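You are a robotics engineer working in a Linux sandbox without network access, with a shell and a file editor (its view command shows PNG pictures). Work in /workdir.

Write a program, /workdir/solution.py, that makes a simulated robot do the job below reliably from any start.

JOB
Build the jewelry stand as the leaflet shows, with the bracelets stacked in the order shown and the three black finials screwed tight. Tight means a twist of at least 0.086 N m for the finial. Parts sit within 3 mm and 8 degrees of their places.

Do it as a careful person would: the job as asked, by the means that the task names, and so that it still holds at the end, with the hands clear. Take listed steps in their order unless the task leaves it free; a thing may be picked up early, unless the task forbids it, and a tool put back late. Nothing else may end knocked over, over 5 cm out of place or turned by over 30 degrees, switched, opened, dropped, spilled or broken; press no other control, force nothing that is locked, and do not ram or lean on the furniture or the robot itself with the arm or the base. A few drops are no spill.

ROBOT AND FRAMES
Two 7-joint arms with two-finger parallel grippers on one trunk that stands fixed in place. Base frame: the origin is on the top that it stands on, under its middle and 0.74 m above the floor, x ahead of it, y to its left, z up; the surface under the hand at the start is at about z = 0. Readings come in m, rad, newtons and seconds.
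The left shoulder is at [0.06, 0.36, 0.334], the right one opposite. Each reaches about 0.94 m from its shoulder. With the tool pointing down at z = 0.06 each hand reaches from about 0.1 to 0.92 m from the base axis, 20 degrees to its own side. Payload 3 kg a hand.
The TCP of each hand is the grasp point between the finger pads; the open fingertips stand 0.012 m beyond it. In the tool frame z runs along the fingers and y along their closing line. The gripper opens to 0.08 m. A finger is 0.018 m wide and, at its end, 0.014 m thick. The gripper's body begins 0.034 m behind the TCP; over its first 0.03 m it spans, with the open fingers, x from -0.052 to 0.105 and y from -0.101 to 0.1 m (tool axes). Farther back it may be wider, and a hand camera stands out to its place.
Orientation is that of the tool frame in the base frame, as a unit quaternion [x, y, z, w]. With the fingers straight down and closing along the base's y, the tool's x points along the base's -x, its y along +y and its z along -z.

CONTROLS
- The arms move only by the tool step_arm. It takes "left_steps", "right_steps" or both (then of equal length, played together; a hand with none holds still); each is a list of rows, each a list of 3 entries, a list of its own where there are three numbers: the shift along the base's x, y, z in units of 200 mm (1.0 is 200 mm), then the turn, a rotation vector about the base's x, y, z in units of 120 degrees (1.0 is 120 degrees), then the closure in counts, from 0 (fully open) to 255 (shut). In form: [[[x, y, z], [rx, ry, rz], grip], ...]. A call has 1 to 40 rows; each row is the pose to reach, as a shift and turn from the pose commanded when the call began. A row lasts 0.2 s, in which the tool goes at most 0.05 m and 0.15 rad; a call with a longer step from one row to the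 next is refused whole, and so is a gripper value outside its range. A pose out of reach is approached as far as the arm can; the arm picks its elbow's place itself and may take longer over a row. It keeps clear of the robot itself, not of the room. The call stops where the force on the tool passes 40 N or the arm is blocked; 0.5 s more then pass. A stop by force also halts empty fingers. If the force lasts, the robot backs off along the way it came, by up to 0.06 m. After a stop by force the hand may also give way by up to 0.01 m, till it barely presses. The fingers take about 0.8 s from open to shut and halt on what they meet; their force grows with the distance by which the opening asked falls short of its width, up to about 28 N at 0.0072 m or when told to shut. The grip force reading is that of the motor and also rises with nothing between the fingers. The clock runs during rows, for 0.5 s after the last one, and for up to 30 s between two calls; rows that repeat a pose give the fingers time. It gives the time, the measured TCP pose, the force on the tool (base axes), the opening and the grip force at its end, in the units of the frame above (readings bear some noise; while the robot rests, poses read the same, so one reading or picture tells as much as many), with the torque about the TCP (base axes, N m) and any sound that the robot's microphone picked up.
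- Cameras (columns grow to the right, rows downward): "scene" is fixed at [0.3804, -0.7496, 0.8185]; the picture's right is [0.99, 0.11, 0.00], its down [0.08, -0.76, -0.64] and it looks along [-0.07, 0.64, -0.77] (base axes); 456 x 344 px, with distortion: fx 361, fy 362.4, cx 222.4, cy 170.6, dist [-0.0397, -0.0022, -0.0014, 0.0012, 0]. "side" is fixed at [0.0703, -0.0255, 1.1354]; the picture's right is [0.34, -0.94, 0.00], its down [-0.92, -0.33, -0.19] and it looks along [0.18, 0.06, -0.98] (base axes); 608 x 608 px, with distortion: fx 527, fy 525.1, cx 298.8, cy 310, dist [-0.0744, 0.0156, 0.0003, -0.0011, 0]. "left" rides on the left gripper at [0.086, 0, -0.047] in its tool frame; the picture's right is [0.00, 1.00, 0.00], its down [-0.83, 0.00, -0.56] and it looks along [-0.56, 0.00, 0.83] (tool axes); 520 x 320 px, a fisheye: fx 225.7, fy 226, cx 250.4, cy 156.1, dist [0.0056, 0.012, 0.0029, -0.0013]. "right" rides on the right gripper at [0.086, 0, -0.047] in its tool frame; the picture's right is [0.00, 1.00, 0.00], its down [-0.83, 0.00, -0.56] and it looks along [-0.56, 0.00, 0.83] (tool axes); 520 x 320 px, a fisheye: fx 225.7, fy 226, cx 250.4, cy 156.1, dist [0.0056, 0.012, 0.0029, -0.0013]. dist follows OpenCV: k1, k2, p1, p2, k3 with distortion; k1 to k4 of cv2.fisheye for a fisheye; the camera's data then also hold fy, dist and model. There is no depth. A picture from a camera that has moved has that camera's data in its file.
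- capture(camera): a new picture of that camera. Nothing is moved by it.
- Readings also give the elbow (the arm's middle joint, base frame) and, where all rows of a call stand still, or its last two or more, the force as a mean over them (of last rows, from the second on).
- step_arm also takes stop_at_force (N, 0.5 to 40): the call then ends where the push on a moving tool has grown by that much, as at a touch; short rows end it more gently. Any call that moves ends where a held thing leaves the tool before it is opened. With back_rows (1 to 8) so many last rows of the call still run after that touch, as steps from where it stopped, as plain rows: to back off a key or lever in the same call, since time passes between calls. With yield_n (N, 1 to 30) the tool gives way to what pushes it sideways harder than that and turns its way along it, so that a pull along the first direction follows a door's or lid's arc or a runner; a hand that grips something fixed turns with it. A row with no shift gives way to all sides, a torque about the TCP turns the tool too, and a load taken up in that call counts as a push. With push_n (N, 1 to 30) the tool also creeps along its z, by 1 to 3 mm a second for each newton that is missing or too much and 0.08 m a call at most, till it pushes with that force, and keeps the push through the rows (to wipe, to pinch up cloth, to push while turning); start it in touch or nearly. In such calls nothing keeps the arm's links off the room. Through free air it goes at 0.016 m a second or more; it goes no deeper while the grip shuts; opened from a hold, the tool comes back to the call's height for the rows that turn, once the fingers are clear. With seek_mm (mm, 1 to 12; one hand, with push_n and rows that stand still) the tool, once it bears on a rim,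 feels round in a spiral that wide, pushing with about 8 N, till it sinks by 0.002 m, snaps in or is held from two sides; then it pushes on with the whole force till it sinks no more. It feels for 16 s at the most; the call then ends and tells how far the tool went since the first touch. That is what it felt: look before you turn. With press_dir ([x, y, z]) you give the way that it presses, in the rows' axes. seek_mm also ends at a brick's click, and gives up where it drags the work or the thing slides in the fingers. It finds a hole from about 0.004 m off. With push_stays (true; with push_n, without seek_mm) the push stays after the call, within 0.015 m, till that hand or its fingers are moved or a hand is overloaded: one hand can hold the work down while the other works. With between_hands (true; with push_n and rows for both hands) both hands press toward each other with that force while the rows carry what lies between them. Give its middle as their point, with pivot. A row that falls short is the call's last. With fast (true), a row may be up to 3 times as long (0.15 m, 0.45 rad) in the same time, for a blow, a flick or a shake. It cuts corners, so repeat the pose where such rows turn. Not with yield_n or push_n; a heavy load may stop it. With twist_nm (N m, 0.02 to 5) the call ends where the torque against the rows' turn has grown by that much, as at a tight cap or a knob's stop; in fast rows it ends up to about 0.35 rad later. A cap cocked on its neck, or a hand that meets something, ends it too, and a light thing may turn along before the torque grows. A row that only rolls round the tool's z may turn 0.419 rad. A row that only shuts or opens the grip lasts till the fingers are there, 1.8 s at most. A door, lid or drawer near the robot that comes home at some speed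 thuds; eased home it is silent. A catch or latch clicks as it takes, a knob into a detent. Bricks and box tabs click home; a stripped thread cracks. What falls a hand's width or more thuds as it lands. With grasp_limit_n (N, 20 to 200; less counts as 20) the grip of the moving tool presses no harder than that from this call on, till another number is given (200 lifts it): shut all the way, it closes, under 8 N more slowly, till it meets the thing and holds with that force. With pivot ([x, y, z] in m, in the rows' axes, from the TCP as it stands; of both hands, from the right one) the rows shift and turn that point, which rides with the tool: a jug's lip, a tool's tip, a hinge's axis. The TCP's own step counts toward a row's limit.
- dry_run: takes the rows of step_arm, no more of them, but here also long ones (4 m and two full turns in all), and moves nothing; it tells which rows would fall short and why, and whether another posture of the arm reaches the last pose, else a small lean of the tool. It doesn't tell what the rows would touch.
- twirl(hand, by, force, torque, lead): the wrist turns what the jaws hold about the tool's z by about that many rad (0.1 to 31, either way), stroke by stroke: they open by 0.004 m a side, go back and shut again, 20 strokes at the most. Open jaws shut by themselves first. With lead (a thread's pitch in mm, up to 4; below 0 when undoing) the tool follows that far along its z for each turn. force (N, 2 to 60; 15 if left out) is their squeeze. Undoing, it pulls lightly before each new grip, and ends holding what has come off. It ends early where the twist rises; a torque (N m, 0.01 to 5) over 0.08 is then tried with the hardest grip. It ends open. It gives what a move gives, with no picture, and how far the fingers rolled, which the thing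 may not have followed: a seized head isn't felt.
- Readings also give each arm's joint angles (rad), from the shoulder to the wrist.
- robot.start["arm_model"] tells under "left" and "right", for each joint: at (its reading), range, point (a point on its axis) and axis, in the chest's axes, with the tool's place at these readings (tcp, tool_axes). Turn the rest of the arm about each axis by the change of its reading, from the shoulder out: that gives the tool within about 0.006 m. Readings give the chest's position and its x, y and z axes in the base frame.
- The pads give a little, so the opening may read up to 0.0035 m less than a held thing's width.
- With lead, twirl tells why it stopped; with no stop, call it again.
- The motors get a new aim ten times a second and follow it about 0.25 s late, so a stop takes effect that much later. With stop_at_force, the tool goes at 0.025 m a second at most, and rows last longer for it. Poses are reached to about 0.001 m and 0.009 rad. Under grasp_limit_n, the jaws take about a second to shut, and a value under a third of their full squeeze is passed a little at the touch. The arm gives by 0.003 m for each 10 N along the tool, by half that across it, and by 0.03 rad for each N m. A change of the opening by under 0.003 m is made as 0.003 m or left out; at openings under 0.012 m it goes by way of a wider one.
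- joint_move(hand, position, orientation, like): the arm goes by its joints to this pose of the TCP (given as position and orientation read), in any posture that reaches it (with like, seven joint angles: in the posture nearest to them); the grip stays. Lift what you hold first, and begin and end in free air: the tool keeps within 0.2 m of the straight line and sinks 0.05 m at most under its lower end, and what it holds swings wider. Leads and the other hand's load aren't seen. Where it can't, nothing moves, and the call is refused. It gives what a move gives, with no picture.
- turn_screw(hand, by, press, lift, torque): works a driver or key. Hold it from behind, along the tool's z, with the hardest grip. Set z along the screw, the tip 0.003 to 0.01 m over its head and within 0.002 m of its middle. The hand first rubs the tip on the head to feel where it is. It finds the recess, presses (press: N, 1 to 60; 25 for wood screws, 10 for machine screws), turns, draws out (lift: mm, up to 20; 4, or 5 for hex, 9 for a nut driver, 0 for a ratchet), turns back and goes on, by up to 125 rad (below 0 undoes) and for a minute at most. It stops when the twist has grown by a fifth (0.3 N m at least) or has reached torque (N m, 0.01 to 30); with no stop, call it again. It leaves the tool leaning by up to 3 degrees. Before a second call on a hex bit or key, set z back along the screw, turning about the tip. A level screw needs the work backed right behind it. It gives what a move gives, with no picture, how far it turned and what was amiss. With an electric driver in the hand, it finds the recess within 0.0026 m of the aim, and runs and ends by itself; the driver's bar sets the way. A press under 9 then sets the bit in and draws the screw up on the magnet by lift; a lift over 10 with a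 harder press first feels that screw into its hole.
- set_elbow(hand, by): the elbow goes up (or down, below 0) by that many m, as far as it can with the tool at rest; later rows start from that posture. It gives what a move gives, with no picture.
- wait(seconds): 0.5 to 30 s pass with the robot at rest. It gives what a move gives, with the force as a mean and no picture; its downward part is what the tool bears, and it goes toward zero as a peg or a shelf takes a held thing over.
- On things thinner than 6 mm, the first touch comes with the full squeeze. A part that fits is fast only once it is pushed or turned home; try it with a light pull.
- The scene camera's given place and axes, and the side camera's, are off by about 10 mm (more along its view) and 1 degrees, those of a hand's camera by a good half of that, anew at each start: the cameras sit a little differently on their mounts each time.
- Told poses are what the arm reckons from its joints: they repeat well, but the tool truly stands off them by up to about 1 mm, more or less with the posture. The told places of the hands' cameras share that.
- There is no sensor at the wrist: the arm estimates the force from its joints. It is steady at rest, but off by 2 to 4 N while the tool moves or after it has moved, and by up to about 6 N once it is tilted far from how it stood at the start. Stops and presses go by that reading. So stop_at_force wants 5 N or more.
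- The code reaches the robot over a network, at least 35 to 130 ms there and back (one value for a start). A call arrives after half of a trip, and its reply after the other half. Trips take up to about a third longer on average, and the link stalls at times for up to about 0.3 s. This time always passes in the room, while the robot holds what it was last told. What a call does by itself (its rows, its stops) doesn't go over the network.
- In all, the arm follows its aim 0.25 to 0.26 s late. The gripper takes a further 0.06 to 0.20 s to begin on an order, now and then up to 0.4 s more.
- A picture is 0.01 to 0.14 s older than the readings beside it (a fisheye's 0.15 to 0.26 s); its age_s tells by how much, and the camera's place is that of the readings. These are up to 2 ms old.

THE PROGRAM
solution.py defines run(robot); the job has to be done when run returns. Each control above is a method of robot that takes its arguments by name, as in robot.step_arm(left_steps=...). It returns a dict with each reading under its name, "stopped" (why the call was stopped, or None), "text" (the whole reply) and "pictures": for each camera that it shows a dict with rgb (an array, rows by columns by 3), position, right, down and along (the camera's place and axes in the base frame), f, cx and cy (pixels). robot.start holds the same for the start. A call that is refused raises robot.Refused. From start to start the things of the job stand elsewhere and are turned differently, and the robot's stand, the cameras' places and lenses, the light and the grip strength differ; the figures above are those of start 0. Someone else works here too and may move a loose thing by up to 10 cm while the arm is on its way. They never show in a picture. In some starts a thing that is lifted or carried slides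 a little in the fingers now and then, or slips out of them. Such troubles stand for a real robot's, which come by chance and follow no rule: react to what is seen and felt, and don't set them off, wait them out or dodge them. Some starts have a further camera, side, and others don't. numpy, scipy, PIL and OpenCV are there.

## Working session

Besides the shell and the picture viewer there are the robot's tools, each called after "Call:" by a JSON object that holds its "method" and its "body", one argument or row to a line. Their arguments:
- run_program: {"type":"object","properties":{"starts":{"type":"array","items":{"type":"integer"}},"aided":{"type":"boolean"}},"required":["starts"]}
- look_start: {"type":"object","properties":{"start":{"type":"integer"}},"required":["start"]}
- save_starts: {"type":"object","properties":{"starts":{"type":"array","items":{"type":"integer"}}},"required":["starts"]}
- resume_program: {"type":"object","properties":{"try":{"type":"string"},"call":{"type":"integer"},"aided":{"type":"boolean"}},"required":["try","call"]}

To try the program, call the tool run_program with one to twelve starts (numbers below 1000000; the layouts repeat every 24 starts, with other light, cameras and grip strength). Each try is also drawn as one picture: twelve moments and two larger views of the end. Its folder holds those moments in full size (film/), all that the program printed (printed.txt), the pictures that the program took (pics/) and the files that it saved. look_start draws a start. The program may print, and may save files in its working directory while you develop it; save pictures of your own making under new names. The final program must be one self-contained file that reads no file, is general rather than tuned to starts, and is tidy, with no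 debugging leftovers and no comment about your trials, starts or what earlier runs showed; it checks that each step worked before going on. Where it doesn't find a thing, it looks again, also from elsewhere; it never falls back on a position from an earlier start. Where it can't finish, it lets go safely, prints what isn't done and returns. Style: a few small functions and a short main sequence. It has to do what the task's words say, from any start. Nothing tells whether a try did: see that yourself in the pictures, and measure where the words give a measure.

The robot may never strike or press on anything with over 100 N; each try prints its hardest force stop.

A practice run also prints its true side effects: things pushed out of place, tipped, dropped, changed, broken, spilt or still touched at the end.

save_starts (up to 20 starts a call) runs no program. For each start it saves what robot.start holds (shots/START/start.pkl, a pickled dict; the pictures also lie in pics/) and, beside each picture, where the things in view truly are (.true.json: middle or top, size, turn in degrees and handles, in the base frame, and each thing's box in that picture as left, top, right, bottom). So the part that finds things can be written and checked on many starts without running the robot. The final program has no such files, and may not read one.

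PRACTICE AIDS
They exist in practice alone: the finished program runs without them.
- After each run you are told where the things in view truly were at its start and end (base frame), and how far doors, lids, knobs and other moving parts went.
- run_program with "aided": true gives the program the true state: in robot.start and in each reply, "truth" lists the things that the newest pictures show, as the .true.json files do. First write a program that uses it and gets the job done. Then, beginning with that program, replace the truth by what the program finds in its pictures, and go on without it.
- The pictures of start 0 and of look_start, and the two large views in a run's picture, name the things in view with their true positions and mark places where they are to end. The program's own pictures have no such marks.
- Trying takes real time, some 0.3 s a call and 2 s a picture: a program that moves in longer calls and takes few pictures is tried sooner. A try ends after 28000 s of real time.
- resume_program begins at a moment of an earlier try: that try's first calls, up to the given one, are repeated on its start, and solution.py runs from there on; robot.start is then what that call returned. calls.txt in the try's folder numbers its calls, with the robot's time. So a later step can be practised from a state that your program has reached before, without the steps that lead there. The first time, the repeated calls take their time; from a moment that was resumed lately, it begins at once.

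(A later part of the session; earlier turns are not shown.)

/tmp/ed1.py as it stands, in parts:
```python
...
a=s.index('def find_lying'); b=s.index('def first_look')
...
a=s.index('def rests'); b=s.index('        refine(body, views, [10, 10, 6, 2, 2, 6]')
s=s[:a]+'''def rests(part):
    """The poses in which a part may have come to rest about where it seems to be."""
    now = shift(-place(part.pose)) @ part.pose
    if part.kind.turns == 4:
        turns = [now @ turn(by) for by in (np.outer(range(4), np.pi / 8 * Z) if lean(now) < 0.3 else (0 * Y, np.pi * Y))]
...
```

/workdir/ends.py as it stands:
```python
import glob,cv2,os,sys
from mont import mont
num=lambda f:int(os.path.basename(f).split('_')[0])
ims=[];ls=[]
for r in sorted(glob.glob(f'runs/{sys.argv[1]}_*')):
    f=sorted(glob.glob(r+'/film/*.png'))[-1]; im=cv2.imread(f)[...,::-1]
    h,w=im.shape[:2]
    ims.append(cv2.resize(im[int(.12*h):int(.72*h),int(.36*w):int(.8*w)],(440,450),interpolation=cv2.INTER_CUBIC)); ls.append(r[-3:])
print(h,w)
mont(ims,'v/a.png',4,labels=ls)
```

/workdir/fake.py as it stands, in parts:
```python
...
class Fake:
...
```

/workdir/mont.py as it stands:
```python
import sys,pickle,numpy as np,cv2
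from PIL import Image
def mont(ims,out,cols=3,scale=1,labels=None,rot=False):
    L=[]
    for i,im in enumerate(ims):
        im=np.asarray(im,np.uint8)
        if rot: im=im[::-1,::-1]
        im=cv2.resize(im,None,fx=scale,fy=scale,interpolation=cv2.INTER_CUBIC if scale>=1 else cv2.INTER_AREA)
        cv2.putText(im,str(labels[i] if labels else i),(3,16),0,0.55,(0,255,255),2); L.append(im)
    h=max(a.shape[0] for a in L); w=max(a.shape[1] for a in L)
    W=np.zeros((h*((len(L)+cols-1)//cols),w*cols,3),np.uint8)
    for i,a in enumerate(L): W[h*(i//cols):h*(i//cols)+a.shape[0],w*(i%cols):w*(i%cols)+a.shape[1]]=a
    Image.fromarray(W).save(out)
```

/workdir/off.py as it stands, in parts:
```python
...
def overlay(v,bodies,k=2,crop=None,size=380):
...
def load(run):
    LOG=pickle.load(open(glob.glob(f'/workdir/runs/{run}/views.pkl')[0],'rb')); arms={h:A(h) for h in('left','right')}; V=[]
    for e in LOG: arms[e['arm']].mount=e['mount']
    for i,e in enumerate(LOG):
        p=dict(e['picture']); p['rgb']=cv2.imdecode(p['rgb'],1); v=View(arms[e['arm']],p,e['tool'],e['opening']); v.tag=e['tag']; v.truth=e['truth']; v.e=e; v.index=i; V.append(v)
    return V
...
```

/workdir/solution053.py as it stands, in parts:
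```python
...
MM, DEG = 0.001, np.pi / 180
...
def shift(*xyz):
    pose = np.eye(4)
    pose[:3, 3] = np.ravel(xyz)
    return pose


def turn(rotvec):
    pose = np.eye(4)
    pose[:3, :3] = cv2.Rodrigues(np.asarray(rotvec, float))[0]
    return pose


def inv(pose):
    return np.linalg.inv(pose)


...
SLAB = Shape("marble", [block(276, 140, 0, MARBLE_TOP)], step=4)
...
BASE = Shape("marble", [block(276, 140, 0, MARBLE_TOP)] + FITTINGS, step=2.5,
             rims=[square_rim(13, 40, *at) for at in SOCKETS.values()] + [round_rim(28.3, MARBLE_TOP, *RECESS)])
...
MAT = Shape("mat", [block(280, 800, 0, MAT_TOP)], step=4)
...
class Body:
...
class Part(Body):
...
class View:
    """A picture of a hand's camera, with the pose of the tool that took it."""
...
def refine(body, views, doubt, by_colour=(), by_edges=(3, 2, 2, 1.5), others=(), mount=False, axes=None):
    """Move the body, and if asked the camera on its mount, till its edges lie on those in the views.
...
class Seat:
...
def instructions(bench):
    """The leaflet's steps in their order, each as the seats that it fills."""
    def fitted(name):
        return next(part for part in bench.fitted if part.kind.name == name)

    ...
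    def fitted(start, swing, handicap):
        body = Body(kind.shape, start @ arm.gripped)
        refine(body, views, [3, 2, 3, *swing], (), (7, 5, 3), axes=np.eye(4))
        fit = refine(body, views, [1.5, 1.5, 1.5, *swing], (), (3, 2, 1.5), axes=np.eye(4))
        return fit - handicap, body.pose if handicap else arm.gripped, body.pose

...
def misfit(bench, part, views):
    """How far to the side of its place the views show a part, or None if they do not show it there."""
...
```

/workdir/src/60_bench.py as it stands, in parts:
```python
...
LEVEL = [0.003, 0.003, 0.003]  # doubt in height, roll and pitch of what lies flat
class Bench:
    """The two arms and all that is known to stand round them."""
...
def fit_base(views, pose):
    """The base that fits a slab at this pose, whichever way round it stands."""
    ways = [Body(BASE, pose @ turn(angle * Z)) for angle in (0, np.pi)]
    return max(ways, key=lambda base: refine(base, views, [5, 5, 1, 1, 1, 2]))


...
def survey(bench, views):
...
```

Call:
{"method": "run_program", "body": {
  "starts": [143,144,145,146,147,148,149,150,151,152,153,154]
}}

```text
start 143: the program ran to its end; ended at 1924 s after 1063 calls; force stops 0; side effects: none; picture: runs/053_start143/film.png
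truly, at the start (base frame, m): marble base middle [0.296, 0.0, 0.026], turned -90.0 degrees; bracelet column middle [0.328, -0.218, 0.042], turned 146.0 degrees; resin bracelet middle [0.206, -0.319, 0.014], turned -180.0 degrees; resin bracelet middle [0.236, -0.215, 0.014], turned -90.0 degrees; resin bracelet middle [0.428, -0.312, 0.014], turned 178.0 degrees; ring cone middle [0.423, 0.074, 0.035], turned -97.0 degrees; ring cone middle [0.416, 0.03, 0.035], turned -90.0 degrees; earring cup middle [0.415, -0.107, 0.015], turned -102.0 degrees; tall brass post middle [0.391, 0.255, 0.111], turned -90.0 degrees; necklace bar middle [0.252, 0.262, 0.015], turned 178.0 degrees; medium brass post middle [0.391, 0.31, 0.091], turned -90.0 degrees; necklace bar middle [0.269, 0.388, 0.015], turned 89.0 degrees; short brass post middle [0.391, 0.2, 0.071], turned -90.0 degrees; necklace bar middle [0.151, 0.145, 0.014], turned -173.0 degrees; finial middle [0.195, 0.059, 0.018], turned 82.0 degrees; finial middle [0.151, 0.216, 0.012], turned -173.0 degrees
truly, at the end (base frame, m): marble base middle [0.296, 0.0, 0.026], turned -90.0 degrees; bracelet column middle [0.271, 0.088, 0.06], turned 176.0 degrees; resin bracelet middle [0.27, 0.087, 0.032], turned -75.0 degrees; resin bracelet middle [0.271, 0.088, 0.048], turned 104.0 degrees; resin bracelet middle [0.27, 0.088, 0.064], turned -125.0 degrees; ring cone middle [0.264, -0.036, 0.053], turned -164.0 degrees; ring cone middle [0.264, 0.013, 0.053], turned 177.0 degrees; earring cup middle [0.268, -0.098, 0.027], turned -24.0 degrees; tall brass post middle [0.344, 0.09, 0.129], turned -90.0 degrees; necklace bar middle [0.345, 0.089, 0.223], turned -90.0 degrees; medium brass post middle [0.344, 0.0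, 0.109], turned -179.0 degrees; necklace bar middle [0.344, 0.0, 0.183], turned 90.0 degrees; short brass post middle [0.344, -0.09, 0.089], turned -178.0 degrees; necklace bar middle [0.344, -0.09, 0.143], turned -90.0 degrees; finial middle [0.344, 0.09, 0.235], turned 144.0 degrees; finial middle [0.344, 0.0, 0.195], turned 157.0 degrees

start 144: the program ran to its end; ended at 1946 s after 1053 calls; force stops 0; side effects: none; picture: runs/053_start144/film.png
truly, at the start (base frame, m): marble base middle [0.346, -0.05, 0.026], turned -90.0 degrees; bracelet column middle [0.404, -0.26, 0.042], turned -34.0 degrees; resin bracelet middle [0.218, -0.394, 0.014], turned 129.0 degrees; resin bracelet middle [0.198, -0.276, 0.012], turned 176.0 degrees; resin bracelet middle [0.479, -0.406, 0.014], turned -68.0 degrees; ring cone middle [0.399, 0.16, 0.035], turned -177.0 degrees; ring cone middle [0.447, -0.054, 0.035], turned 84.0 degrees; earring cup middle [0.464, -0.125, 0.015], turned -90.0 degrees; tall brass post middle [0.441, 0.205, 0.111], turned -90.0 degrees; necklace bar middle [0.306, 0.36, 0.01], turned 42.0 degrees; medium brass post middle [0.441, 0.26, 0.091], turned -90.0 degrees; necklace bar middle [0.384, 0.299, 0.015], turned -84.0 degrees; short brass post middle [0.441, 0.15, 0.071], turned -90.0 degrees; necklace bar middle [0.197, -0.013, 0.013], turned 62.0 degrees; finial middle [0.213, 0.393, 0.012], turned 94.0 degrees; finial middle [0.209, 0.218, 0.016], turned -105.0 degrees
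truly, at the end (base frame, m): marble base middle [0.346, -0.05, 0.026], turned -90.0 degrees; bracelet column middle [0.321, 0.038, 0.06], turned -166.0 degrees; resin bracelet middle [0.321, 0.039, 0.032], turned -85.0 degrees; resin bracelet middle [0.321, 0.038, 0.048], turned -33.0 degrees; resin bracelet middle [0.321, 0.038, 0.064], turned -126.0 degrees; ring cone middle [0.315, -0.086, 0.053], turned -101.0 degrees; ring cone middle [0.314, -0.038, 0.053], turned 125.0 degrees; earring cup middle [0.319, -0.148, 0.027], turned -48.0 degrees; tall brass post middle [0.394, 0.04, 0.129], turned -87.0 degrees; necklace bar middle [0.394, 0.04, 0.223], turned 90.0 degrees; medium brass post middle [0.394, -0.05, 0.109], turned -177.0 degrees; necklace bar middle [0.394, -0.14, 0.143], turned 90.0 degrees; short brass post middle [0.394, -0.14, 0.089], turned -179.0 degrees; necklace bar middle [0.394, -0.05, 0.183], turned -91.0 degrees; finial middle [0.394, -0.14, 0.155], turned -10.0 degrees; finial middle [0.394, 0.04, 0.235], turned 165.0 degrees

start 145: the program ran to its end; ended at 2216 s after 1198 calls; force stops 0; side effects: none; picture: runs/053_start145/film.png
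truly, at the start (base frame, m): marble base middle [0.346, -0.05, 0.026], turned -90.0 degrees; bracelet column middle [0.46, -0.202, 0.042], turned 9.0 degrees; resin bracelet middle [0.211, -0.428, 0.012], turned -135.0 degrees; resin bracelet middle [0.237, -0.282, 0.014], turned -153.0 degrees; resin bracelet middle [0.357, -0.411, 0.014], turned -35.0 degrees; ring cone middle [0.479, 0.069, 0.035], turned -19.0 degrees; ring cone middle [0.374, -0.254, 0.035], turned 10.0 degrees; earring cup middle [0.464, -0.125, 0.015], turned -90.0 degrees; tall brass post middle [0.441, 0.205, 0.111], turned -90.0 degrees; necklace bar middle [0.466, 0.353, 0.015], turned -100.0 degrees; medium brass post middle [0.441, 0.26, 0.091], turned -90.0 degrees; necklace bar middle [0.187, 0.342, 0.009], turned 81.0 degrees; short brass post middle [0.441, 0.15, 0.071], turned -90.0 degrees; necklace bar middle [0.198, 0.007, 0.012], turned -108.0 degrees; finial middle [0.257, 0.198, 0.018], turned 93.0 degrees; finial middle [0.332, 0.395, 0.012], turned 177.0 degrees
truly, at the end (base frame, m): marble base middle [0.346, -0.05, 0.026], turned -90.0 degrees; bracelet column middle [0.32, 0.038, 0.06], turned 29.0 degrees; resin bracelet middle [0.322, 0.039, 0.032], turned 59.0 degrees; resin bracelet middle [0.32, 0.038, 0.048], turned -77.0 degrees; resin bracelet middle [0.322, 0.039, 0.064], turned 9.0 degrees; ring cone middle [0.314, -0.085, 0.053], turned 57.0 degrees; ring cone middle [0.315, -0.038, 0.053], turned 8.0 degrees; earring cup middle [0.319, -0.148, 0.027], turned -42.0 degrees; tall brass post middle [0.395, 0.04, 0.129], turned -91.0 degrees; necklace bar middle [0.394, -0.14, 0.143], turned -90.0 degrees; medium brass post middle [0.394, -0.05, 0.109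], turned -178.0 degrees; necklace bar middle [0.394, 0.04, 0.223], turned 90.0 degrees; short brass post middle [0.394, -0.14, 0.089], turned -88.0 degrees; necklace bar middle [0.394, -0.05, 0.183], turned 90.0 degrees; finial middle [0.394, -0.14, 0.155], turned 81.0 degrees; finial middle [0.394, 0.04, 0.235], turned 103.0 degrees
Trying again: the fingers met something on their way down to the bar.
Trying again: the fingers missed the bar.

start 146: the program ran to its end; ended at 1932 s after 1102 calls; force stops 0; side effects: none; picture: runs/053_start146/film.png
truly, at the start (base frame, m): marble base middle [0.346, -0.05, 0.026], turned -90.0 degrees; bracelet column middle [0.456, -0.27, 0.042], turned -21.0 degrees; resin bracelet middle [0.275, -0.397, 0.014], turned -32.0 degrees; resin bracelet middle [0.286, -0.265, 0.014], turned -90.0 degrees; resin bracelet middle [0.457, -0.392, 0.014], turned -136.0 degrees; ring cone middle [0.401, 0.15, 0.035], turned -129.0 degrees; ring cone middle [0.485, 0.088, 0.035], turned 102.0 degrees; earring cup middle [0.464, -0.125, 0.015], turned -90.0 degrees; tall brass post middle [0.441, 0.205, 0.111], turned -90.0 degrees; necklace bar middle [0.469, 0.31, 0.015], turned 167.0 degrees; medium brass post middle [0.441, 0.26, 0.091], turned -90.0 degrees; necklace bar middle [0.239, 0.368, 0.01], turned 45.0 degrees; short brass post middle [0.441, 0.15, 0.071], turned -90.0 degrees; necklace bar middle [0.356, 0.19, 0.023], turned -90.0 degrees; finial middle [0.21, 0.149, 0.016], turned -3.0 degrees; finial middle [0.249, 0.099, 0.018], turned 96.0 degrees
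truly, at the end (base frame, m): marble base middle [0.346, -0.05, 0.026], turned -90.0 degrees; bracelet column middle [0.321, 0.038, 0.06], turned 74.0 degrees; resin bracelet middle [0.321, 0.039, 0.032], turned 71.0 degrees; resin bracelet middle [0.321, 0.038, 0.048], turned 57.0 degrees; resin bracelet middle [0.321, 0.039, 0.064], turned 2.0 degrees; ring cone middle [0.314, -0.086, 0.053], turned -26.0 degrees; ring cone middle [0.314, -0.038, 0.053], turned 164.0 degrees; earring cup middle [0.319, -0.148, 0.027], turned -29.0 degrees; tall brass post middle [0.394, 0.04, 0.129], turned 93.0 degrees; necklace bar middle [0.394, -0.05, 0.183], turned 90.0 degrees; medium brass post middle [0.394, -0.05, 0.109], turned -178.0 degrees; necklace bar middle [0.394, 0.04, 0.223], turned -92.0 degrees; short brass post middle [0.394, -0.14, 0.089], turned -88.0 degrees; necklace bar middle [0.394, -0.14, 0.143], turned -92.0 degrees; finial middle [0.394, -0.14, 0.155], turned -47.0 degrees; finial middle [0.394, 0.04, 0.235], turned 71.0 degrees
Trying again: the finial slipped out of the fingers.

start 147: the program ran to its end; ended at 1717 s after 974 calls; force stops 0; side effects: none; picture: runs/053_start147/film.png
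truly, at the start (base frame, m): marble base middle [0.3, 0.041, 0.026], turned -76.0 degrees; bracelet column middle [0.394, -0.161, 0.042], turned 121.0 degrees; resin bracelet middle [0.181, -0.235, 0.011], turned -59.0 degrees; resin bracelet middle [0.286, -0.165, 0.014], turned -90.0 degrees; resin bracelet middle [0.337, -0.376, 0.012], turned -96.0 degrees; ring cone middle [0.473, 0.143, 0.035], turned -136.0 degrees; ring cone middle [0.46, 0.064, 0.035], turned -112.0 degrees; earring cup middle [0.464, -0.025, 0.015], turned -90.0 degrees; tall brass post middle [0.441, 0.305, 0.111], turned -90.0 degrees; necklace bar middle [0.329, 0.485, 0.013], turned -64.0 degrees; medium brass post middle [0.441, 0.36, 0.091], turned -90.0 degrees; necklace bar middle [0.339, 0.294, 0.023], turned 134.0 degrees; short brass post middle [0.441, 0.25, 0.071], turned -90.0 degrees; necklace bar middle [0.199, 0.263, 0.009], turned -86.0 degrees; finial middle [0.409, 0.437, 0.018], turned 40.0 degrees; finial middle [0.461, 0.442, 0.018], turned -85.0 degrees
truly, at the end (base frame, m): marble base middle [0.3, 0.041, 0.026], turned -76.0 degrees; bracelet column middle [0.253, 0.12, 0.06], turned 180.0 degrees; resin bracelet middle [0.254, 0.121, 0.032], turned 63.0 degrees; resin bracelet middle [0.253, 0.12, 0.048], turned -88.0 degrees; resin bracelet middle [0.256, 0.122, 0.064], turned -34.0 degrees; ring cone middle [0.278, -0.001, 0.053], turned 177.0 degrees; ring cone middle [0.265, 0.045, 0.053], turned 164.0 degrees; earring cup middle [0.297, -0.061, 0.027], turned -2.0 degrees; tall brass post middle [0.325, 0.14, 0.128], turned -168.0 degrees; necklace bar middle [0.368, -0.035, 0.143], turned 102.0 degrees; medium brass post middle [0.346, 0.053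, 0.108], turned 16.0 degrees; necklace bar middle [0.346, 0.052, 0.183], turned 104.0 degrees; short brass post middle [0.368, -0.035, 0.088], turned 16.0 degrees; necklace bar middle [0.325, 0.14, 0.223], turned 104.0 degrees; finial middle [0.368, -0.035, 0.155], turned 104.0 degrees; finial middle [0.346, 0.053, 0.195], turned 175.0 degrees
Trying again: the fitted teal bracelet is out of reach.
Trying again: the fitted teal bracelet is out of reach.
Trying again: the fitted teal bracelet is out of reach.
Not done: the fitted teal bracelet is out of reach.

start 148: the program ran to its end; ended at 2037 s after 1054 calls; force stops 0; side effects: none; picture: runs/053_start148/film.png
truly, at the start (base frame, m): marble base middle [0.346, 0.05, 0.026], turned -90.0 degrees; bracelet column middle [0.423, -0.175, 0.042], turned -4.0 degrees; resin bracelet middle [0.201, -0.307, 0.012], turned -153.0 degrees; resin bracelet middle [0.233, -0.191, 0.014], turned 156.0 degrees; resin bracelet middle [0.408, -0.314, 0.014], turned 140.0 degrees; ring cone middle [0.479, 0.26, 0.035], turned -148.0 degrees; ring cone middle [0.466, 0.195, 0.035], turned 0.0 degrees; earring cup middle [0.464, -0.025, 0.015], turned -90.0 degrees; tall brass post middle [0.441, 0.305, 0.111], turned -90.0 degrees; necklace bar middle [0.316, 0.48, 0.012], turned 145.0 degrees; medium brass post middle [0.441, 0.36, 0.091], turned -90.0 degrees; necklace bar middle [0.48, 0.357, 0.015], turned 101.0 degrees; short brass post middle [0.441, 0.25, 0.071], turned -90.0 degrees; necklace bar middle [0.329, 0.354, 0.02], turned -59.0 degrees; finial middle [0.405, 0.343, 0.018], turned 148.0 degrees; finial middle [0.249, 0.305, 0.018], turned -166.0 degrees
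truly, at the end (base frame, m): marble base middle [0.346, 0.05, 0.026], turned -90.0 degrees; bracelet column middle [0.321, 0.138, 0.06], turned 104.0 degrees; resin bracelet middle [0.321, 0.138, 0.032], turned -108.0 degrees; resin bracelet middle [0.32, 0.138, 0.048], turned 9.0 degrees; resin bracelet middle [0.321, 0.137, 0.064], turned 6.0 degrees; ring cone middle [0.314, 0.014, 0.053], turned -58.0 degrees; ring cone middle [0.315, 0.062, 0.053], turned 72.0 degrees; earring cup middle [0.318, -0.047, 0.027], turned -76.0 degrees; tall brass post middle [0.394, 0.14, 0.129], turned 89.0 degrees; necklace bar middle [0.394, -0.04, 0.143], turned -92.0 degrees; medium brass post middle [0.394, 0.05, 0.109], turned -178.0 degrees; necklace bar middle [0.394, 0.05, 0.183], turned -90.0 degrees; short brass post middle [0.394, -0.04, 0.089], turned -178.0 degrees; necklace bar middle [0.395, 0.14, 0.223], turned -91.0 degrees; finial middle [0.394, -0.04, 0.155], turned -135.0 degrees; finial middle [0.394, 0.14, 0.235], turned -70.0 degrees
Trying again: the red bracelet slipped out of the fingers.

start 149: the program ran to its end; ended at 1932 s after 1095 calls; force stops 0; side effects: none; picture: runs/053_start149/film.png
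truly, at the start (base frame, m): marble base middle [0.346, -0.05, 0.026], turned -90.0 degrees; bracelet column middle [0.467, -0.212, 0.042], turned 108.0 degrees; resin bracelet middle [0.225, -0.391, 0.014], turned -36.0 degrees; resin bracelet middle [0.224, -0.259, 0.014], turned -53.0 degrees; resin bracelet middle [0.354, -0.347, 0.014], turned -90.0 degrees; ring cone middle [0.454, -0.04, 0.035], turned -145.0 degrees; ring cone middle [0.308, -0.224, 0.035], turned 98.0 degrees; earring cup middle [0.464, -0.125, 0.015], turned -90.0 degrees; tall brass post middle [0.441, 0.205, 0.111], turned -90.0 degrees; necklace bar middle [0.226, 0.231, 0.019], turned -160.0 degrees; medium brass post middle [0.441, 0.26, 0.091], turned -90.0 degrees; necklace bar middle [0.196, 0.114, 0.012], turned -73.0 degrees; short brass post middle [0.441, 0.15, 0.071], turned -90.0 degrees; necklace bar middle [0.245, 0.322, 0.015], turned -125.0 degrees; finial middle [0.328, 0.363, 0.012], turned -161.0 degrees; finial middle [0.401, 0.207, 0.018], turned 66.0 degrees
truly, at the end (base frame, m): marble base middle [0.347, -0.05, 0.026], turned -90.0 degrees; bracelet column middle [0.32, 0.038, 0.06], turned 153.0 degrees; resin bracelet middle [0.321, 0.038, 0.032], turned -71.0 degrees; resin bracelet middle [0.321, 0.038, 0.048], turned 9.0 degrees; resin bracelet middle [0.321, 0.038, 0.064], turned -57.0 degrees; ring cone middle [0.315, -0.038, 0.053], turned -122.0 degrees; ring cone middle [0.315, -0.086, 0.053], turned -95.0 degrees; earring cup middle [0.319, -0.147, 0.027], turned -30.0 degrees; tall brass post middle [0.395, 0.04, 0.129], turned 93.0 degrees; necklace bar middle [0.395, -0.14, 0.143], turned -91.0 degrees; medium brass post middle [0.395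, -0.05, 0.109], turned -178.0 degrees; necklace bar middle [0.395, 0.04, 0.223], turned 89.0 degrees; short brass post middle [0.395, -0.14, 0.089], turned -89.0 degrees; necklace bar middle [0.395, -0.05, 0.183], turned 87.0 degrees; finial middle [0.395, -0.14, 0.155], turned 93.0 degrees; finial middle [0.395, -0.05, 0.195], turned 146.0 degrees
Trying again: the right arm stopped on its way.
Trying again: the red bracelet slipped out of the fingers.
Trying again: the short post slipped out of the fingers.
Trying again: the bar slipped out of the fingers.

start 150: the program ran to its end; ended at 1988 s after 1062 calls; force stops 0; side effects: none; picture: runs/053_start150/film.png
truly, at the start (base frame, m): marble base middle [0.252, 0.108, 0.026], turned 90.0 degrees; bracelet column middle [0.407, -0.121, 0.042], turned 178.0 degrees; resin bracelet middle [0.236, -0.23, 0.014], turned -90.0 degrees; resin bracelet middle [0.11, -0.215, 0.008], turned -92.0 degrees; resin bracelet middle [0.332, -0.221, 0.014], turned -173.0 degrees; ring cone middle [0.43, 0.252, 0.035], turned 11.0 degrees; ring cone middle [0.302, -0.11, 0.035], turned 166.0 degrees; earring cup middle [0.389, -0.001, 0.015], turned -122.0 degrees; tall brass post middle [0.391, 0.355, 0.111], turned -90.0 degrees; necklace bar middle [0.301, 0.551, 0.009], turned -178.0 degrees; medium brass post middle [0.391, 0.41, 0.091], turned -90.0 degrees; necklace bar middle [0.296, 0.362, 0.021], turned 31.0 degrees; short brass post middle [0.391, 0.3, 0.071], turned -90.0 degrees; necklace bar middle [0.461, 0.463, 0.009], turned -98.0 degrees; finial middle [0.193, 0.55, 0.012], turned 11.0 degrees; finial middle [0.379, 0.472, 0.018], turned -80.0 degrees
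truly, at the end (base frame, m): marble base middle [0.252, 0.108, 0.026], turned 90.0 degrees; bracelet column middle [0.277, 0.021, 0.06], turned -111.0 degrees; resin bracelet middle [0.277, 0.02, 0.032], turned -16.0 degrees; resin bracelet middle [0.278, 0.02, 0.048], turned -122.0 degrees; resin bracelet middle [0.278, 0.02, 0.064], turned 24.0 degrees; ring cone middle [0.284, 0.144, 0.053], turned -174.0 degrees; ring cone middle [0.284, 0.096, 0.053], turned -174.0 degrees; earring cup middle [0.281, 0.207, 0.027], turned -4.0 degrees; tall brass post middle [0.203, 0.019, 0.129], turned 178.0 degrees; necklace bar middle [0.204, 0.199, 0.143], turned 90.0 degrees; medium brass post middle [0.204, 0.109, 0.109], turned -178.0 degrees; necklace bar middle [0.203, 0.019, 0.223], turned -90.0 degrees; short brass post middle [0.204, 0.199, 0.089], turned -178.0 degrees; necklace bar middle [0.204, 0.109, 0.183], turned 90.0 degrees; finial middle [0.204, 0.109, 0.195], turned -1.0 degrees; finial middle [0.204, 0.199, 0.155], turned 141.0 degrees
Trying again: the finial is not where it was.

start 151: the program ran to its end; ended at 1888 s after 1062 calls; force stops 0; side effects: none; picture: runs/053_start151/film.png
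truly, at the start (base frame, m): marble base middle [0.346, 0.0, 0.026], turned -90.0 degrees; bracelet column middle [0.386, -0.198, 0.042], turned 130.0 degrees; resin bracelet middle [0.242, -0.347, 0.014], turned 60.0 degrees; resin bracelet middle [0.127, -0.211, 0.008], turned 59.0 degrees; resin bracelet middle [0.43, -0.361, 0.014], turned -128.0 degrees; ring cone middle [0.402, 0.187, 0.035], turned 14.0 degrees; ring cone middle [0.451, 0.031, 0.035], turned -55.0 degrees; earring cup middle [0.308, -0.198, 0.015], turned 0.0 degrees; tall brass post middle [0.441, 0.255, 0.111], turned -90.0 degrees; necklace bar middle [0.483, 0.384, 0.015], turned -35.0 degrees; medium brass post middle [0.441, 0.31, 0.091], turned -90.0 degrees; necklace bar middle [0.228, -0.011, 0.015], turned -102.0 degrees; short brass post middle [0.441, 0.2, 0.071], turned -90.0 degrees; necklace bar middle [0.328, 0.421, 0.009], turned 173.0 degrees; finial middle [0.489, 0.239, 0.018], turned 67.0 degrees; finial middle [0.385, 0.354, 0.018], turned -159.0 degrees
truly, at the end (base frame, m): marble base middle [0.346, 0.0, 0.026], turned -90.0 degrees; bracelet column middle [0.32, 0.087, 0.06], turned 165.0 degrees; resin bracelet middle [0.321, 0.088, 0.032], turned -61.0 degrees; resin bracelet middle [0.32, 0.088, 0.048], turned 132.0 degrees; resin bracelet middle [0.321, 0.089, 0.064], turned -80.0 degrees; ring cone middle [0.315, -0.036, 0.053], turned 104.0 degrees; ring cone middle [0.315, 0.012, 0.053], turned -132.0 degrees; earring cup middle [0.319, -0.098, 0.027], turned 13.0 degrees; tall brass post middle [0.394, 0.09, 0.129], turned 90.0 degrees; necklace bar middle [0.394, -0.09, 0.143], turned 89.0 degrees; medium brass post middle [0.394, 0.0, 0.109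], turned -177.0 degrees; necklace bar middle [0.394, 0.0, 0.183], turned -91.0 degrees; short brass post middle [0.394, -0.09, 0.089], turned -178.0 degrees; necklace bar middle [0.394, 0.09, 0.223], turned -90.0 degrees; finial middle [0.394, 0.0, 0.195], turned -30.0 degrees; finial middle [0.394, -0.09, 0.155], turned 98.0 degrees
Trying again: the right arm cannot get there.

start 152: the program ran to its end; ended at 1852 s after 987 calls; force stops 0; side effects: none; picture: runs/053_start152/film.png
truly, at the start (base frame, m): marble base middle [0.268, 0.204, 0.026], turned -102.0 degrees; bracelet column middle [0.402, -0.01, 0.042], turned 86.0 degrees; resin bracelet middle [0.081, -0.159, 0.008], turned 117.0 degrees; resin bracelet middle [0.205, -0.012, 0.014], turned -171.0 degrees; resin bracelet middle [0.283, -0.119, 0.014], turned -21.0 degrees; ring cone middle [0.416, 0.354, 0.035], turned 109.0 degrees; ring cone middle [0.396, 0.246, 0.035], turned -72.0 degrees; earring cup middle [0.416, 0.172, 0.015], turned 169.0 degrees; tall brass post middle [0.391, 0.455, 0.111], turned -90.0 degrees; necklace bar middle [0.445, 0.573, 0.015], turned -92.0 degrees; medium brass post middle [0.391, 0.51, 0.091], turned -90.0 degrees; necklace bar middle [0.267, 0.571, 0.015], turned 174.0 degrees; short brass post middle [0.391, 0.4, 0.071], turned -90.0 degrees; necklace bar middle [0.155, 0.49, 0.014], turned 25.0 degrees; finial middle [0.26, 0.642, 0.012], turned -116.0 degrees; finial middle [0.44, 0.487, 0.018], turned -3.0 degrees
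truly, at the end (base frame, m): marble base middle [0.268, 0.204, 0.026], turned -102.0 degrees; bracelet column middle [0.26, 0.296, 0.06], turned -152.0 degrees; resin bracelet middle [0.261, 0.296, 0.032], turned -105.0 degrees; resin bracelet middle [0.261, 0.296, 0.048], turned 89.0 degrees; resin bracelet middle [0.26, 0.295, 0.064], turned 11.0 degrees; ring cone middle [0.229, 0.176, 0.053], turned 161.0 degrees; ring cone middle [0.239, 0.222, 0.053], turned 4.0 degrees; earring cup middle [0.22, 0.114, 0.027], turned -39.0 degrees; tall brass post middle [0.333, 0.282, 0.129], turned -100.0 degrees; necklace bar middle [0.296, 0.106, 0.143], turned 77.0 degrees; medium brass post middle [0.315, 0.194, 0.109], turned 80.0 degrees; necklace bar middle [0.315, 0.194, 0.183], turned 78.0 degrees; short brass post middle [0.296, 0.106, 0.089], turned 170.0 degrees; necklace bar middle [0.333, 0.282, 0.223], turned -102.0 degrees; finial middle [0.315, 0.194, 0.195], turned -154.0 degrees; finial middle [0.296, 0.106, 0.155], turned -94.0 degrees
Trying again: the column has moved.

start 153: the program ran to its end; ended at 1832 s after 981 calls; force stops 0; side effects: none; picture: runs/053_start153/film.png
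truly, at the start (base frame, m): marble base middle [0.346, -0.05, 0.026], turned -90.0 degrees; bracelet column middle [0.466, -0.196, 0.042], turned -87.0 degrees; resin bracelet middle [0.198, -0.402, 0.012], turned 161.0 degrees; resin bracelet middle [0.264, -0.269, 0.014], turned 33.0 degrees; resin bracelet middle [0.401, -0.343, 0.014], turned -54.0 degrees; ring cone middle [0.452, 0.051, 0.035], turned 140.0 degrees; ring cone middle [0.399, 0.144, 0.035], turned 165.0 degrees; earring cup middle [0.46, -0.08, 0.015], turned -2.0 degrees; tall brass post middle [0.441, 0.205, 0.111], turned -90.0 degrees; necklace bar middle [0.222, 0.163, 0.015], turned -46.0 degrees; medium brass post middle [0.441, 0.26, 0.091], turned -90.0 degrees; necklace bar middle [0.48, 0.327, 0.015], turned 39.0 degrees; short brass post middle [0.441, 0.15, 0.071], turned -90.0 degrees; necklace bar middle [0.226, 0.045, 0.015], turned 79.0 degrees; finial middle [0.226, 0.388, 0.012], turned -73.0 degrees; finial middle [0.295, 0.247, 0.018], turned 78.0 degrees
truly, at the end (base frame, m): marble base middle [0.346, -0.05, 0.026], turned -90.0 degrees; bracelet column middle [0.319, 0.038, 0.06], turned -56.0 degrees; resin bracelet middle [0.321, 0.039, 0.032], turned 55.0 degrees; resin bracelet middle [0.32, 0.038, 0.048], turned 108.0 degrees; resin bracelet middle [0.321, 0.038, 0.064], turned -9.0 degrees; ring cone middle [0.314, -0.038, 0.053], turned 109.0 degrees; ring cone middle [0.314, -0.086, 0.053], turned -91.0 degrees; earring cup middle [0.318, -0.148, 0.027], turned 26.0 degrees; tall brass post middle [0.394, 0.04, 0.129], turned 87.0 degrees; necklace bar middle [0.393, -0.14, 0.143], turned -90.0 degrees; medium brass post middle [0.394, -0.05, 0.109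], turned -178.0 degrees; necklace bar middle [0.394, -0.05, 0.183], turned -90.0 degrees; short brass post middle [0.393, -0.14, 0.089], turned -90.0 degrees; necklace bar middle [0.394, 0.04, 0.223], turned 92.0 degrees; finial middle [0.393, -0.14, 0.155], turned -130.0 degrees; finial middle [0.394, 0.04, 0.235], turned -89.0 degrees

start 154: the program ran to its end; ended at 1900 s after 1099 calls; force stops 0; side effects: none; picture: runs/053_start154/film.png
truly, at the start (base frame, m): marble base middle [0.243, -0.031, 0.026], turned 0.0 degrees; bracelet column middle [0.414, -0.319, 0.042], turned -96.0 degrees; resin bracelet middle [0.229, -0.454, 0.014], turned -90.0 degrees; resin bracelet middle [0.23, -0.339, 0.014], turned -90.0 degrees; resin bracelet middle [0.368, -0.511, 0.014], turned -136.0 degrees; ring cone middle [0.432, -0.05, 0.035], turned -176.0 degrees; ring cone middle [0.393, -0.133, 0.035], turned 78.0 degrees; earring cup middle [0.377, -0.233, 0.015], turned 18.0 degrees; tall brass post middle [0.386, 0.131, 0.111], turned -90.0 degrees; necklace bar middle [0.304, 0.274, 0.015], turned 87.0 degrees; medium brass post middle [0.386, 0.186, 0.091], turned -90.0 degrees; necklace bar middle [0.234, 0.32, 0.012], turned 67.0 degrees; short brass post middle [0.386, 0.076, 0.071], turned -90.0 degrees; necklace bar middle [0.347, 0.138, 0.015], turned -84.0 degrees; finial middle [0.372, 0.255, 0.018], turned 169.0 degrees; finial middle [0.188, 0.099, 0.018], turned 150.0 degrees
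truly, at the end (base frame, m): marble base middle [0.243, -0.03, 0.026], turned 0.0 degrees; bracelet column middle [0.155, -0.056, 0.06], turned -55.0 degrees; resin bracelet middle [0.155, -0.056, 0.032], turned 57.0 degrees; resin bracelet middle [0.155, -0.056, 0.048], turned 61.0 degrees; resin bracelet middle [0.154, -0.056, 0.064], turned -121.0 degrees; ring cone middle [0.279, -0.062, 0.053], turned -174.0 degrees; ring cone middle [0.231, -0.063, 0.053], turned 25.0 degrees; earring cup middle [0.342, -0.058, 0.027], turned -58.0 degrees; tall brass post middle [0.153, 0.017, 0.129], turned 0.0 degrees; necklace bar middle [0.332, 0.018, 0.143], turned 178.0 degrees; medium brass post middle [0.242, 0.017, 0.109], turned -87.0 degrees; necklace bar middle [0.242, 0.017, 0.183], turned -180.0 degrees; short brass post middle [0.332, 0.018, 0.089], turned -178.0 degrees; necklace bar middle [0.153, 0.017, 0.223], turned 0.0 degrees; finial middle [0.242, 0.017, 0.195], turned 161.0 degrees; finial middle [0.153, 0.017, 0.235], turned 62.0 degrees
Trying again: the fingers missed the cup.
Trying again: the bar slipped out of the fingers.
```

```bash
cd /workdir; python3 ends.py 053; ls runs/053_start147/pics | grep png | sort -n | tr '\n' ' '; sed -n 1,75p src/70_handling.py | grep -n "PITCHES =" ; grep -n "^def approach" -A16 src/70_handling.py
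```

```text
400 640
000_left.png 000_right.png 000_scene.png 000_side.png 007_left.png 009_right.png 014_left.png 018_left.png 022_left.png 025_left.png 029_left.png 034_right.png 038_right.png 042_right.png 045_right.png 049_right.png 053_right.png 056_right.png 061_left.png 065_left.png 068_left.png 072_left.png 076_left.png 079_left.png 084_left.png 090_left.png 095_left.png 098_left.png 107_left.png 112_left.png 116_left.png 120_left.png 126_left.png 132_left.png 135_left.png 143_left.png 149_right.png 152_right.png 156_right.png 162_right.png 168_right.png 171_right.png 179_right.png 184_right.png 188_right.png 192_right.png 198_right.png 203_right.png 206_right.png 214_right.png 218_right.png 221_right.png 226_right.png 231_right.png 235_right.png 241_right.png 245_right.png 249_right.png 254_right.png 259_right.png 262_right.png 270_right.png 275_left.png 278_left.png 281_left.png 285_left.png 289_right.png 292_right.png 297_right.png 302_right.png 307_right.png 310_right.png 318_right.png 322_left.png 325_left.png 329_left.png 332_left.png 336_right.png 339_right.png 343_right.png 349_right.png 353_right.png 356_right.png 364_right.png 368_left.png 371_left.png 374_left.png 377_left.png 381_left.png 384_left.png 388_left.png 393_left.png 398_left.png 401_left.png 409_left.png 414_left.png 417_left.png 421_left.png 427_left.png 432_left.png 435_left.png 442_left.png 448_left.png 451_left.png 455_left.png 460_left.png 465_left.png 468_left.png 476_left.png 481_left.png 484_left.png 487_left.png 490_left.png 494_left.png 500_left.png 505_left.png 513_left.png 516_left.png 519_left.png 522_left.png 527_left.png 532_left.png 537_left.png 540_left.png 547_left.png 552_left.png 556_left.png 559_left.png 562_left.png 566_left.png 571_left.png 576_left.png 579_left.png 586_left.png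 592_right.png 595_right.png 599_right.png 602_right.png 608_right.png 613_right.png 619_right.png 626_right.png 629_right.png 632_right.png 635_right.png 639_right.png 644_right.png 649_right.png 652_right.png 660_right.png 665_left.png 668_left.png 671_left.png 674_left.png 678_left.png 683_left.png 690_left.png 693_left.png 743_left.png 746_left.png 749_left.png 752_left.png 756_left.png 761_left.png 766_left.png 770_left.png 815_left.png 818_left.png 821_left.png 824_left.png 828_left.png 833_left.png 838_left.png 841_left.png 918_left.png 921_left.png 924_left.png 927_left.png 931_left.png 934_left.png 937_left.png 940_left.png 954_right.png 957_right.png 960_right.png 963_right.png 968_left.png 971_left.png 974_left.png 977_left.png 980_left.png 983_left.png 986_left.png 989_left.png 992_left.png 995_left.png 998_left.png 1002_left.png 1005_left.png 1008_left.png 1011_left.png 1014_left.png 9:PITCHES = np.array([0, 12, -12, 22, -22, -29, 33, 44]) * DEG
121:def approach(room, tool, hover, opening):
122-    """(cost, posture) for hovering so that the hand can go straight in to a pose."""
123-    gap = room.hand_gap(tool, opening, True)
124-    for share in (0.2, 0.55):
125-        gap = min(gap, room.hand_gap(tool + share * (hover - tool), opening, True)) if gap > 1.5 * MM else 0
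126-    if gap < 1.5 * MM or room.hand_gap(hover, opening) < 5 * MM:
127-        return RULED_OUT
128-    strain, posture = room.posture_for(hover, tool)
129-    return strain + 1.5 * ramp(gap, 12 * MM, 0), posture
130-
131-
132-def widest_stroke(room, posture, tool):
133-    """How far the hand can turn to and fro about a finial that it has put on."""
134-    linkage, tool = room.arm.linkage, shift(-DEEPER * Z) @ tool
135-    posture = linkage.followed(posture, tool, 2)[-1]
136-    for stroke in STROKES:
137-        passed = np.concatenate([linkage.followed(posture, nudged(tool, spin(side * (stroke / 2 + 0.1))), 4)
```

View /workdir/v/a.png

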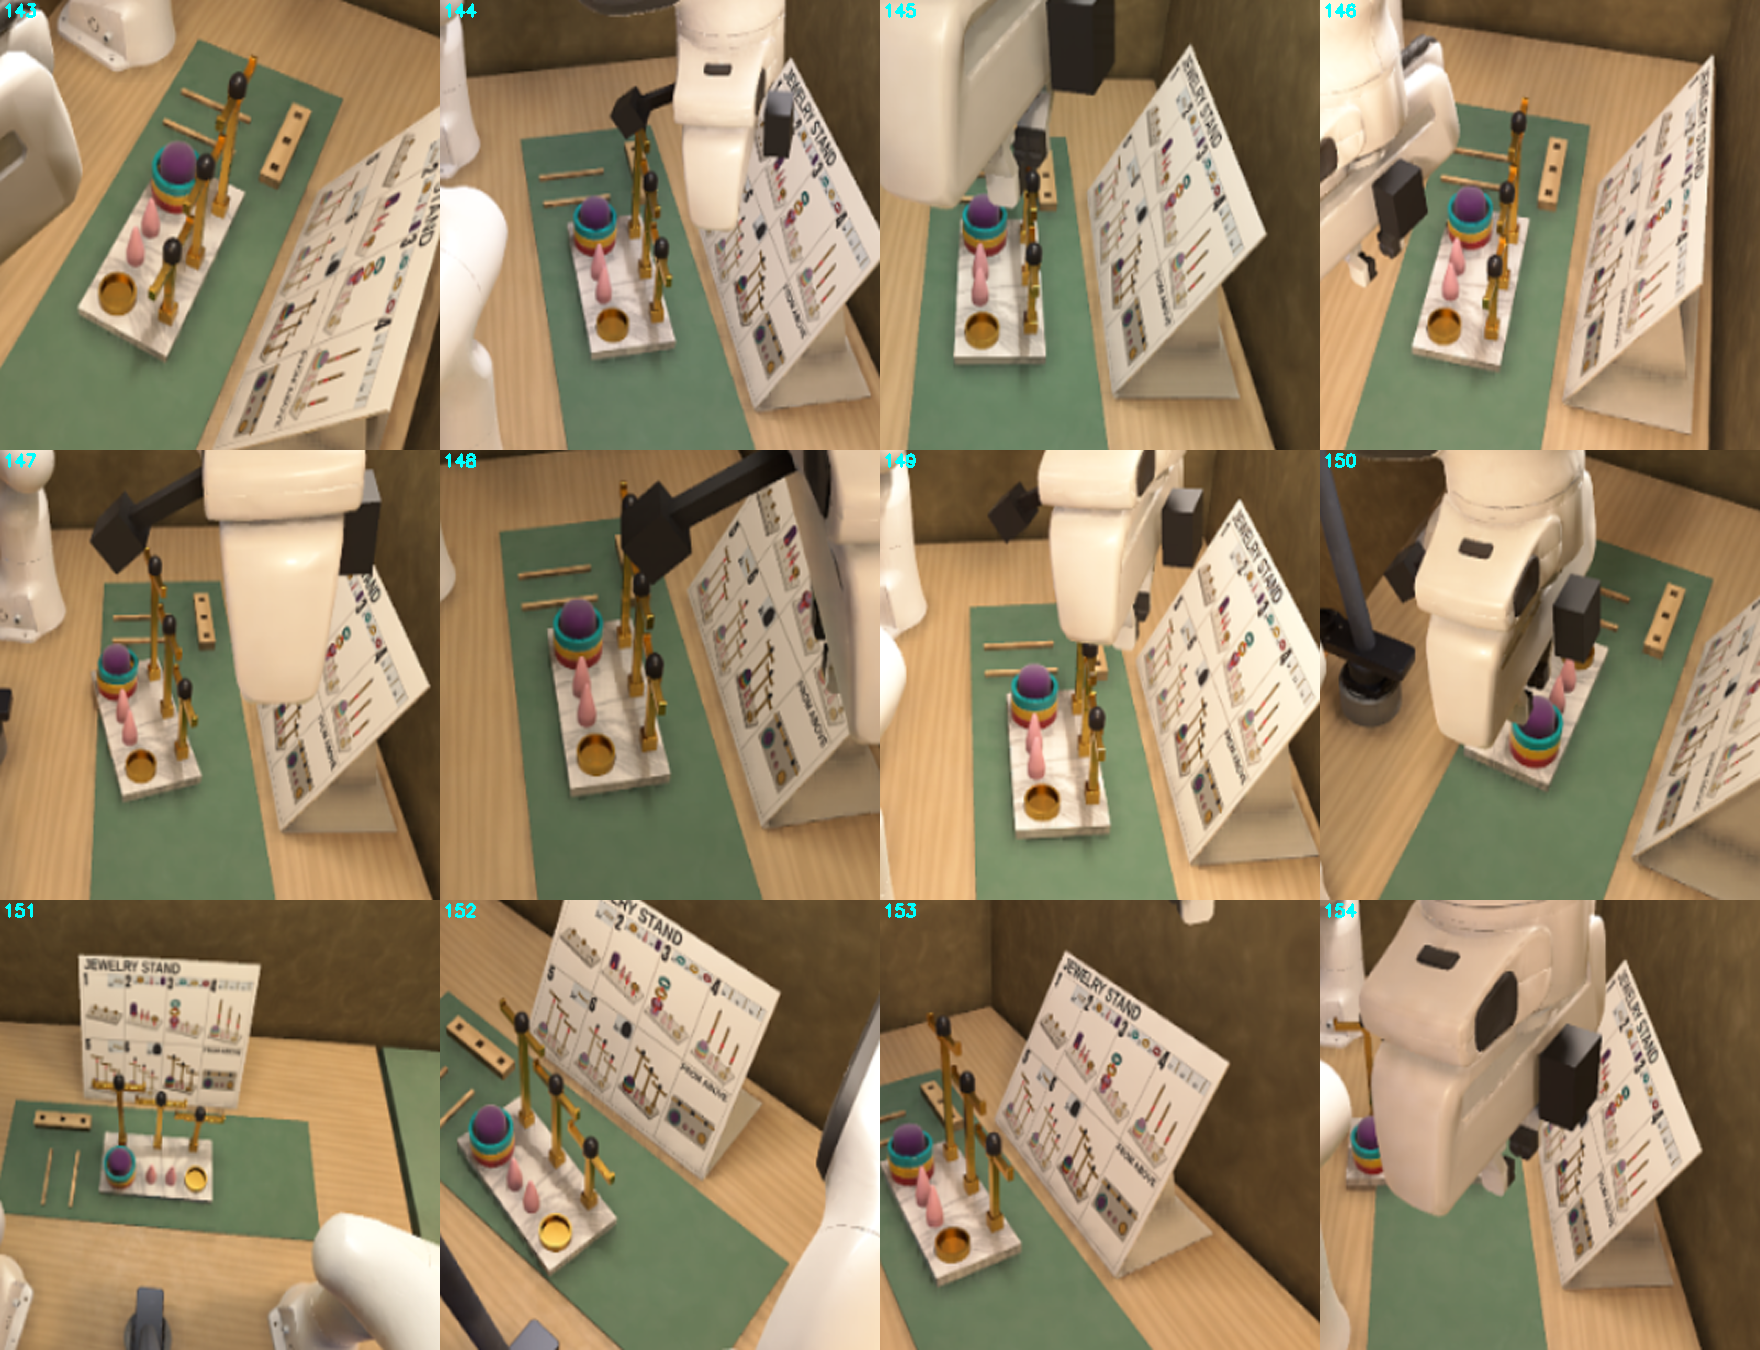

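```bash
cd /workdir; cat > t43.py <<'E'
from fake import *
from PIL import Image
UNITS=np.array([MM]*3+[DEG]*3); tr=lambda f:''
R='runs/053_start147/pics/'
r=Fake(147%24); b=Bench(r); arms={a.name:a for a in b.arms}
nom={h:a.mount.copy() for h,a in arms.items()}
def view(n):
    f=glob.glob(R+f'{n:03d}_*.png')[0]; h=f.split('_')[-1][:-4]; p=json.load(open(f[:-3]+'json')); p['rgb']=np.array(Image.open(f).convert('RGB'))
    eye=np.eye(4); eye[:3]=np.transpose([p[k] for k in('right','down','along','position')])
    v=View(arms[h],p,eye@inv(nom[h]),.08); v.index=n; return v
b.base=Body(BASE,shift(.3,.041,.006)@turn(-76*DEG*Z))
for ns in ((14,18,22,25,29),(34,38,42,45,49)):
    V=[view(n) for n in ns]; slab=Body(SLAB,b.base.pose)
    refine(slab,V,[20,20,2,2,2,5],(16,10,6,4),(),mount=True); b.base=fit_base(V,slab.pose)
    refine(b.base,V,[20,20,5,3,3,5],(),(4,3,2,2,1.5),mount=True)
V=[view(n) for n in (14,18,22,25,29,34,38,42,45,49,53,56,61,65,68,72)]
b.mat=Body(MAT,shift(.356,.05,0)); refine(b.mat,V,[10,10,*LEVEL,2],(8,6,4),())
look_around=lambda b:[]
survey(b,V); print('==')
for seats in instructions(b):
    if seats[0].kind.name=='tall post':
        teal=b.fitted[-1]; b.loose=[]
        for ns in ((364,),(368,371,374,377),(368,371),(374,377),(398,401),(409,),(432,435),(442,),(476,)): print(ns,misfit(b,teal,[view(n) for n in ns]))
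    for s in seats:
        p=Part(s.kind,s.home); p.seat=s; b.fitted.append(p)
for ns in ((954,957,960,963),(968,971,974,977),(980,983,986,989),(992,995,998,1002)): print(ns,misfit(b,teal,[view(n) for n in ns]))
mont([overlay(view(n),[teal],4,teal,440) for n in (364,368,371,374,377,398,409,968,971,974,977,954)],'v/b.png',4,labels=[str(n) for n in (364,368,371,374,377,398,409,968,971,974,977,954)])
E
np=1; sed -i 's/^UNITS=/np.set_printoptions(precision=4); UNITS=/' t43.py; timeout 200 python3 t43.py 2>&1 | sed -n '/==/,$p' | cut -c1-160; sed -n '350,382p' runs/053_start147/calls.txt | tr '\n' ';'
python3 - <<'E'
import glob,cv2,os
from mont import mont
ims=[];lab=[]
for r in ('145','149','150','154'):
    fs=sorted(glob.glob(f'runs/053_start{r}/pics/*.png'),key=lambda f:int(os.path.basename(f).split('_')[0]))
    for f in fs[-4:-1]:
        ims.append(cv2.imread(f)[::-1,::-1,::-1].copy()); lab.append(r+' '+os.path.basename(f))
mont(ims,'v/a.png',3,labels=lab)
E
```

```text
==
  carrier fit 0.80 [ 0.0105  0.0012 -0.0055] v364
Traceback (most recent call last):
  File "/workdir/t43.py", line 23, in <module>
    for ns in ((364,),(368,371,374,377),(368,371),(374,377),(398,401),(409,),(432,435),(442,),(476,)): print(ns,misfit(b,teal,[view(n) for n in ns]))
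                                                                                                                ~~~~~~^^^^^^^^^^^^^^^^^^^^^^^^^^^^^^
  File "<string>", line 1975, in misfit
NameError: name 'tr' is not defined. Did you mean: 'str'?
350 546.2 s wait;351 546.3 s capture;352 548.8 s joint_move;353 550.5 s joint_move;354 551.6 s step_arm;355 552.7 s wait;356 552.7 s capture;357 554.1 s step_arm;358 555.1 s wait;359 555.2 s capture;360 557.7 s step_arm;361 558.7 s step_arm;362 564.6 s step_arm;363 565.6 s step_arm;364 567.3 s step_arm;365 568.4 s wait;366 568.4 s capture;367 570.1 s joint_move;368 572.0 s joint_move;369 573.1 s step_arm;370 574.1 s wait;371 574.2 s capture;372 575.3 s step_arm;373 576.4 s wait;374 576.4 s capture;375 578.2 s step_arm;376 579.5 s joint_move;377 580.6 s wait;378 580.6 s capture;379 584.0 s step_arm;380 585.1 s step_arm;381 587.9 s step_arm;382 588.9 s wait;
```

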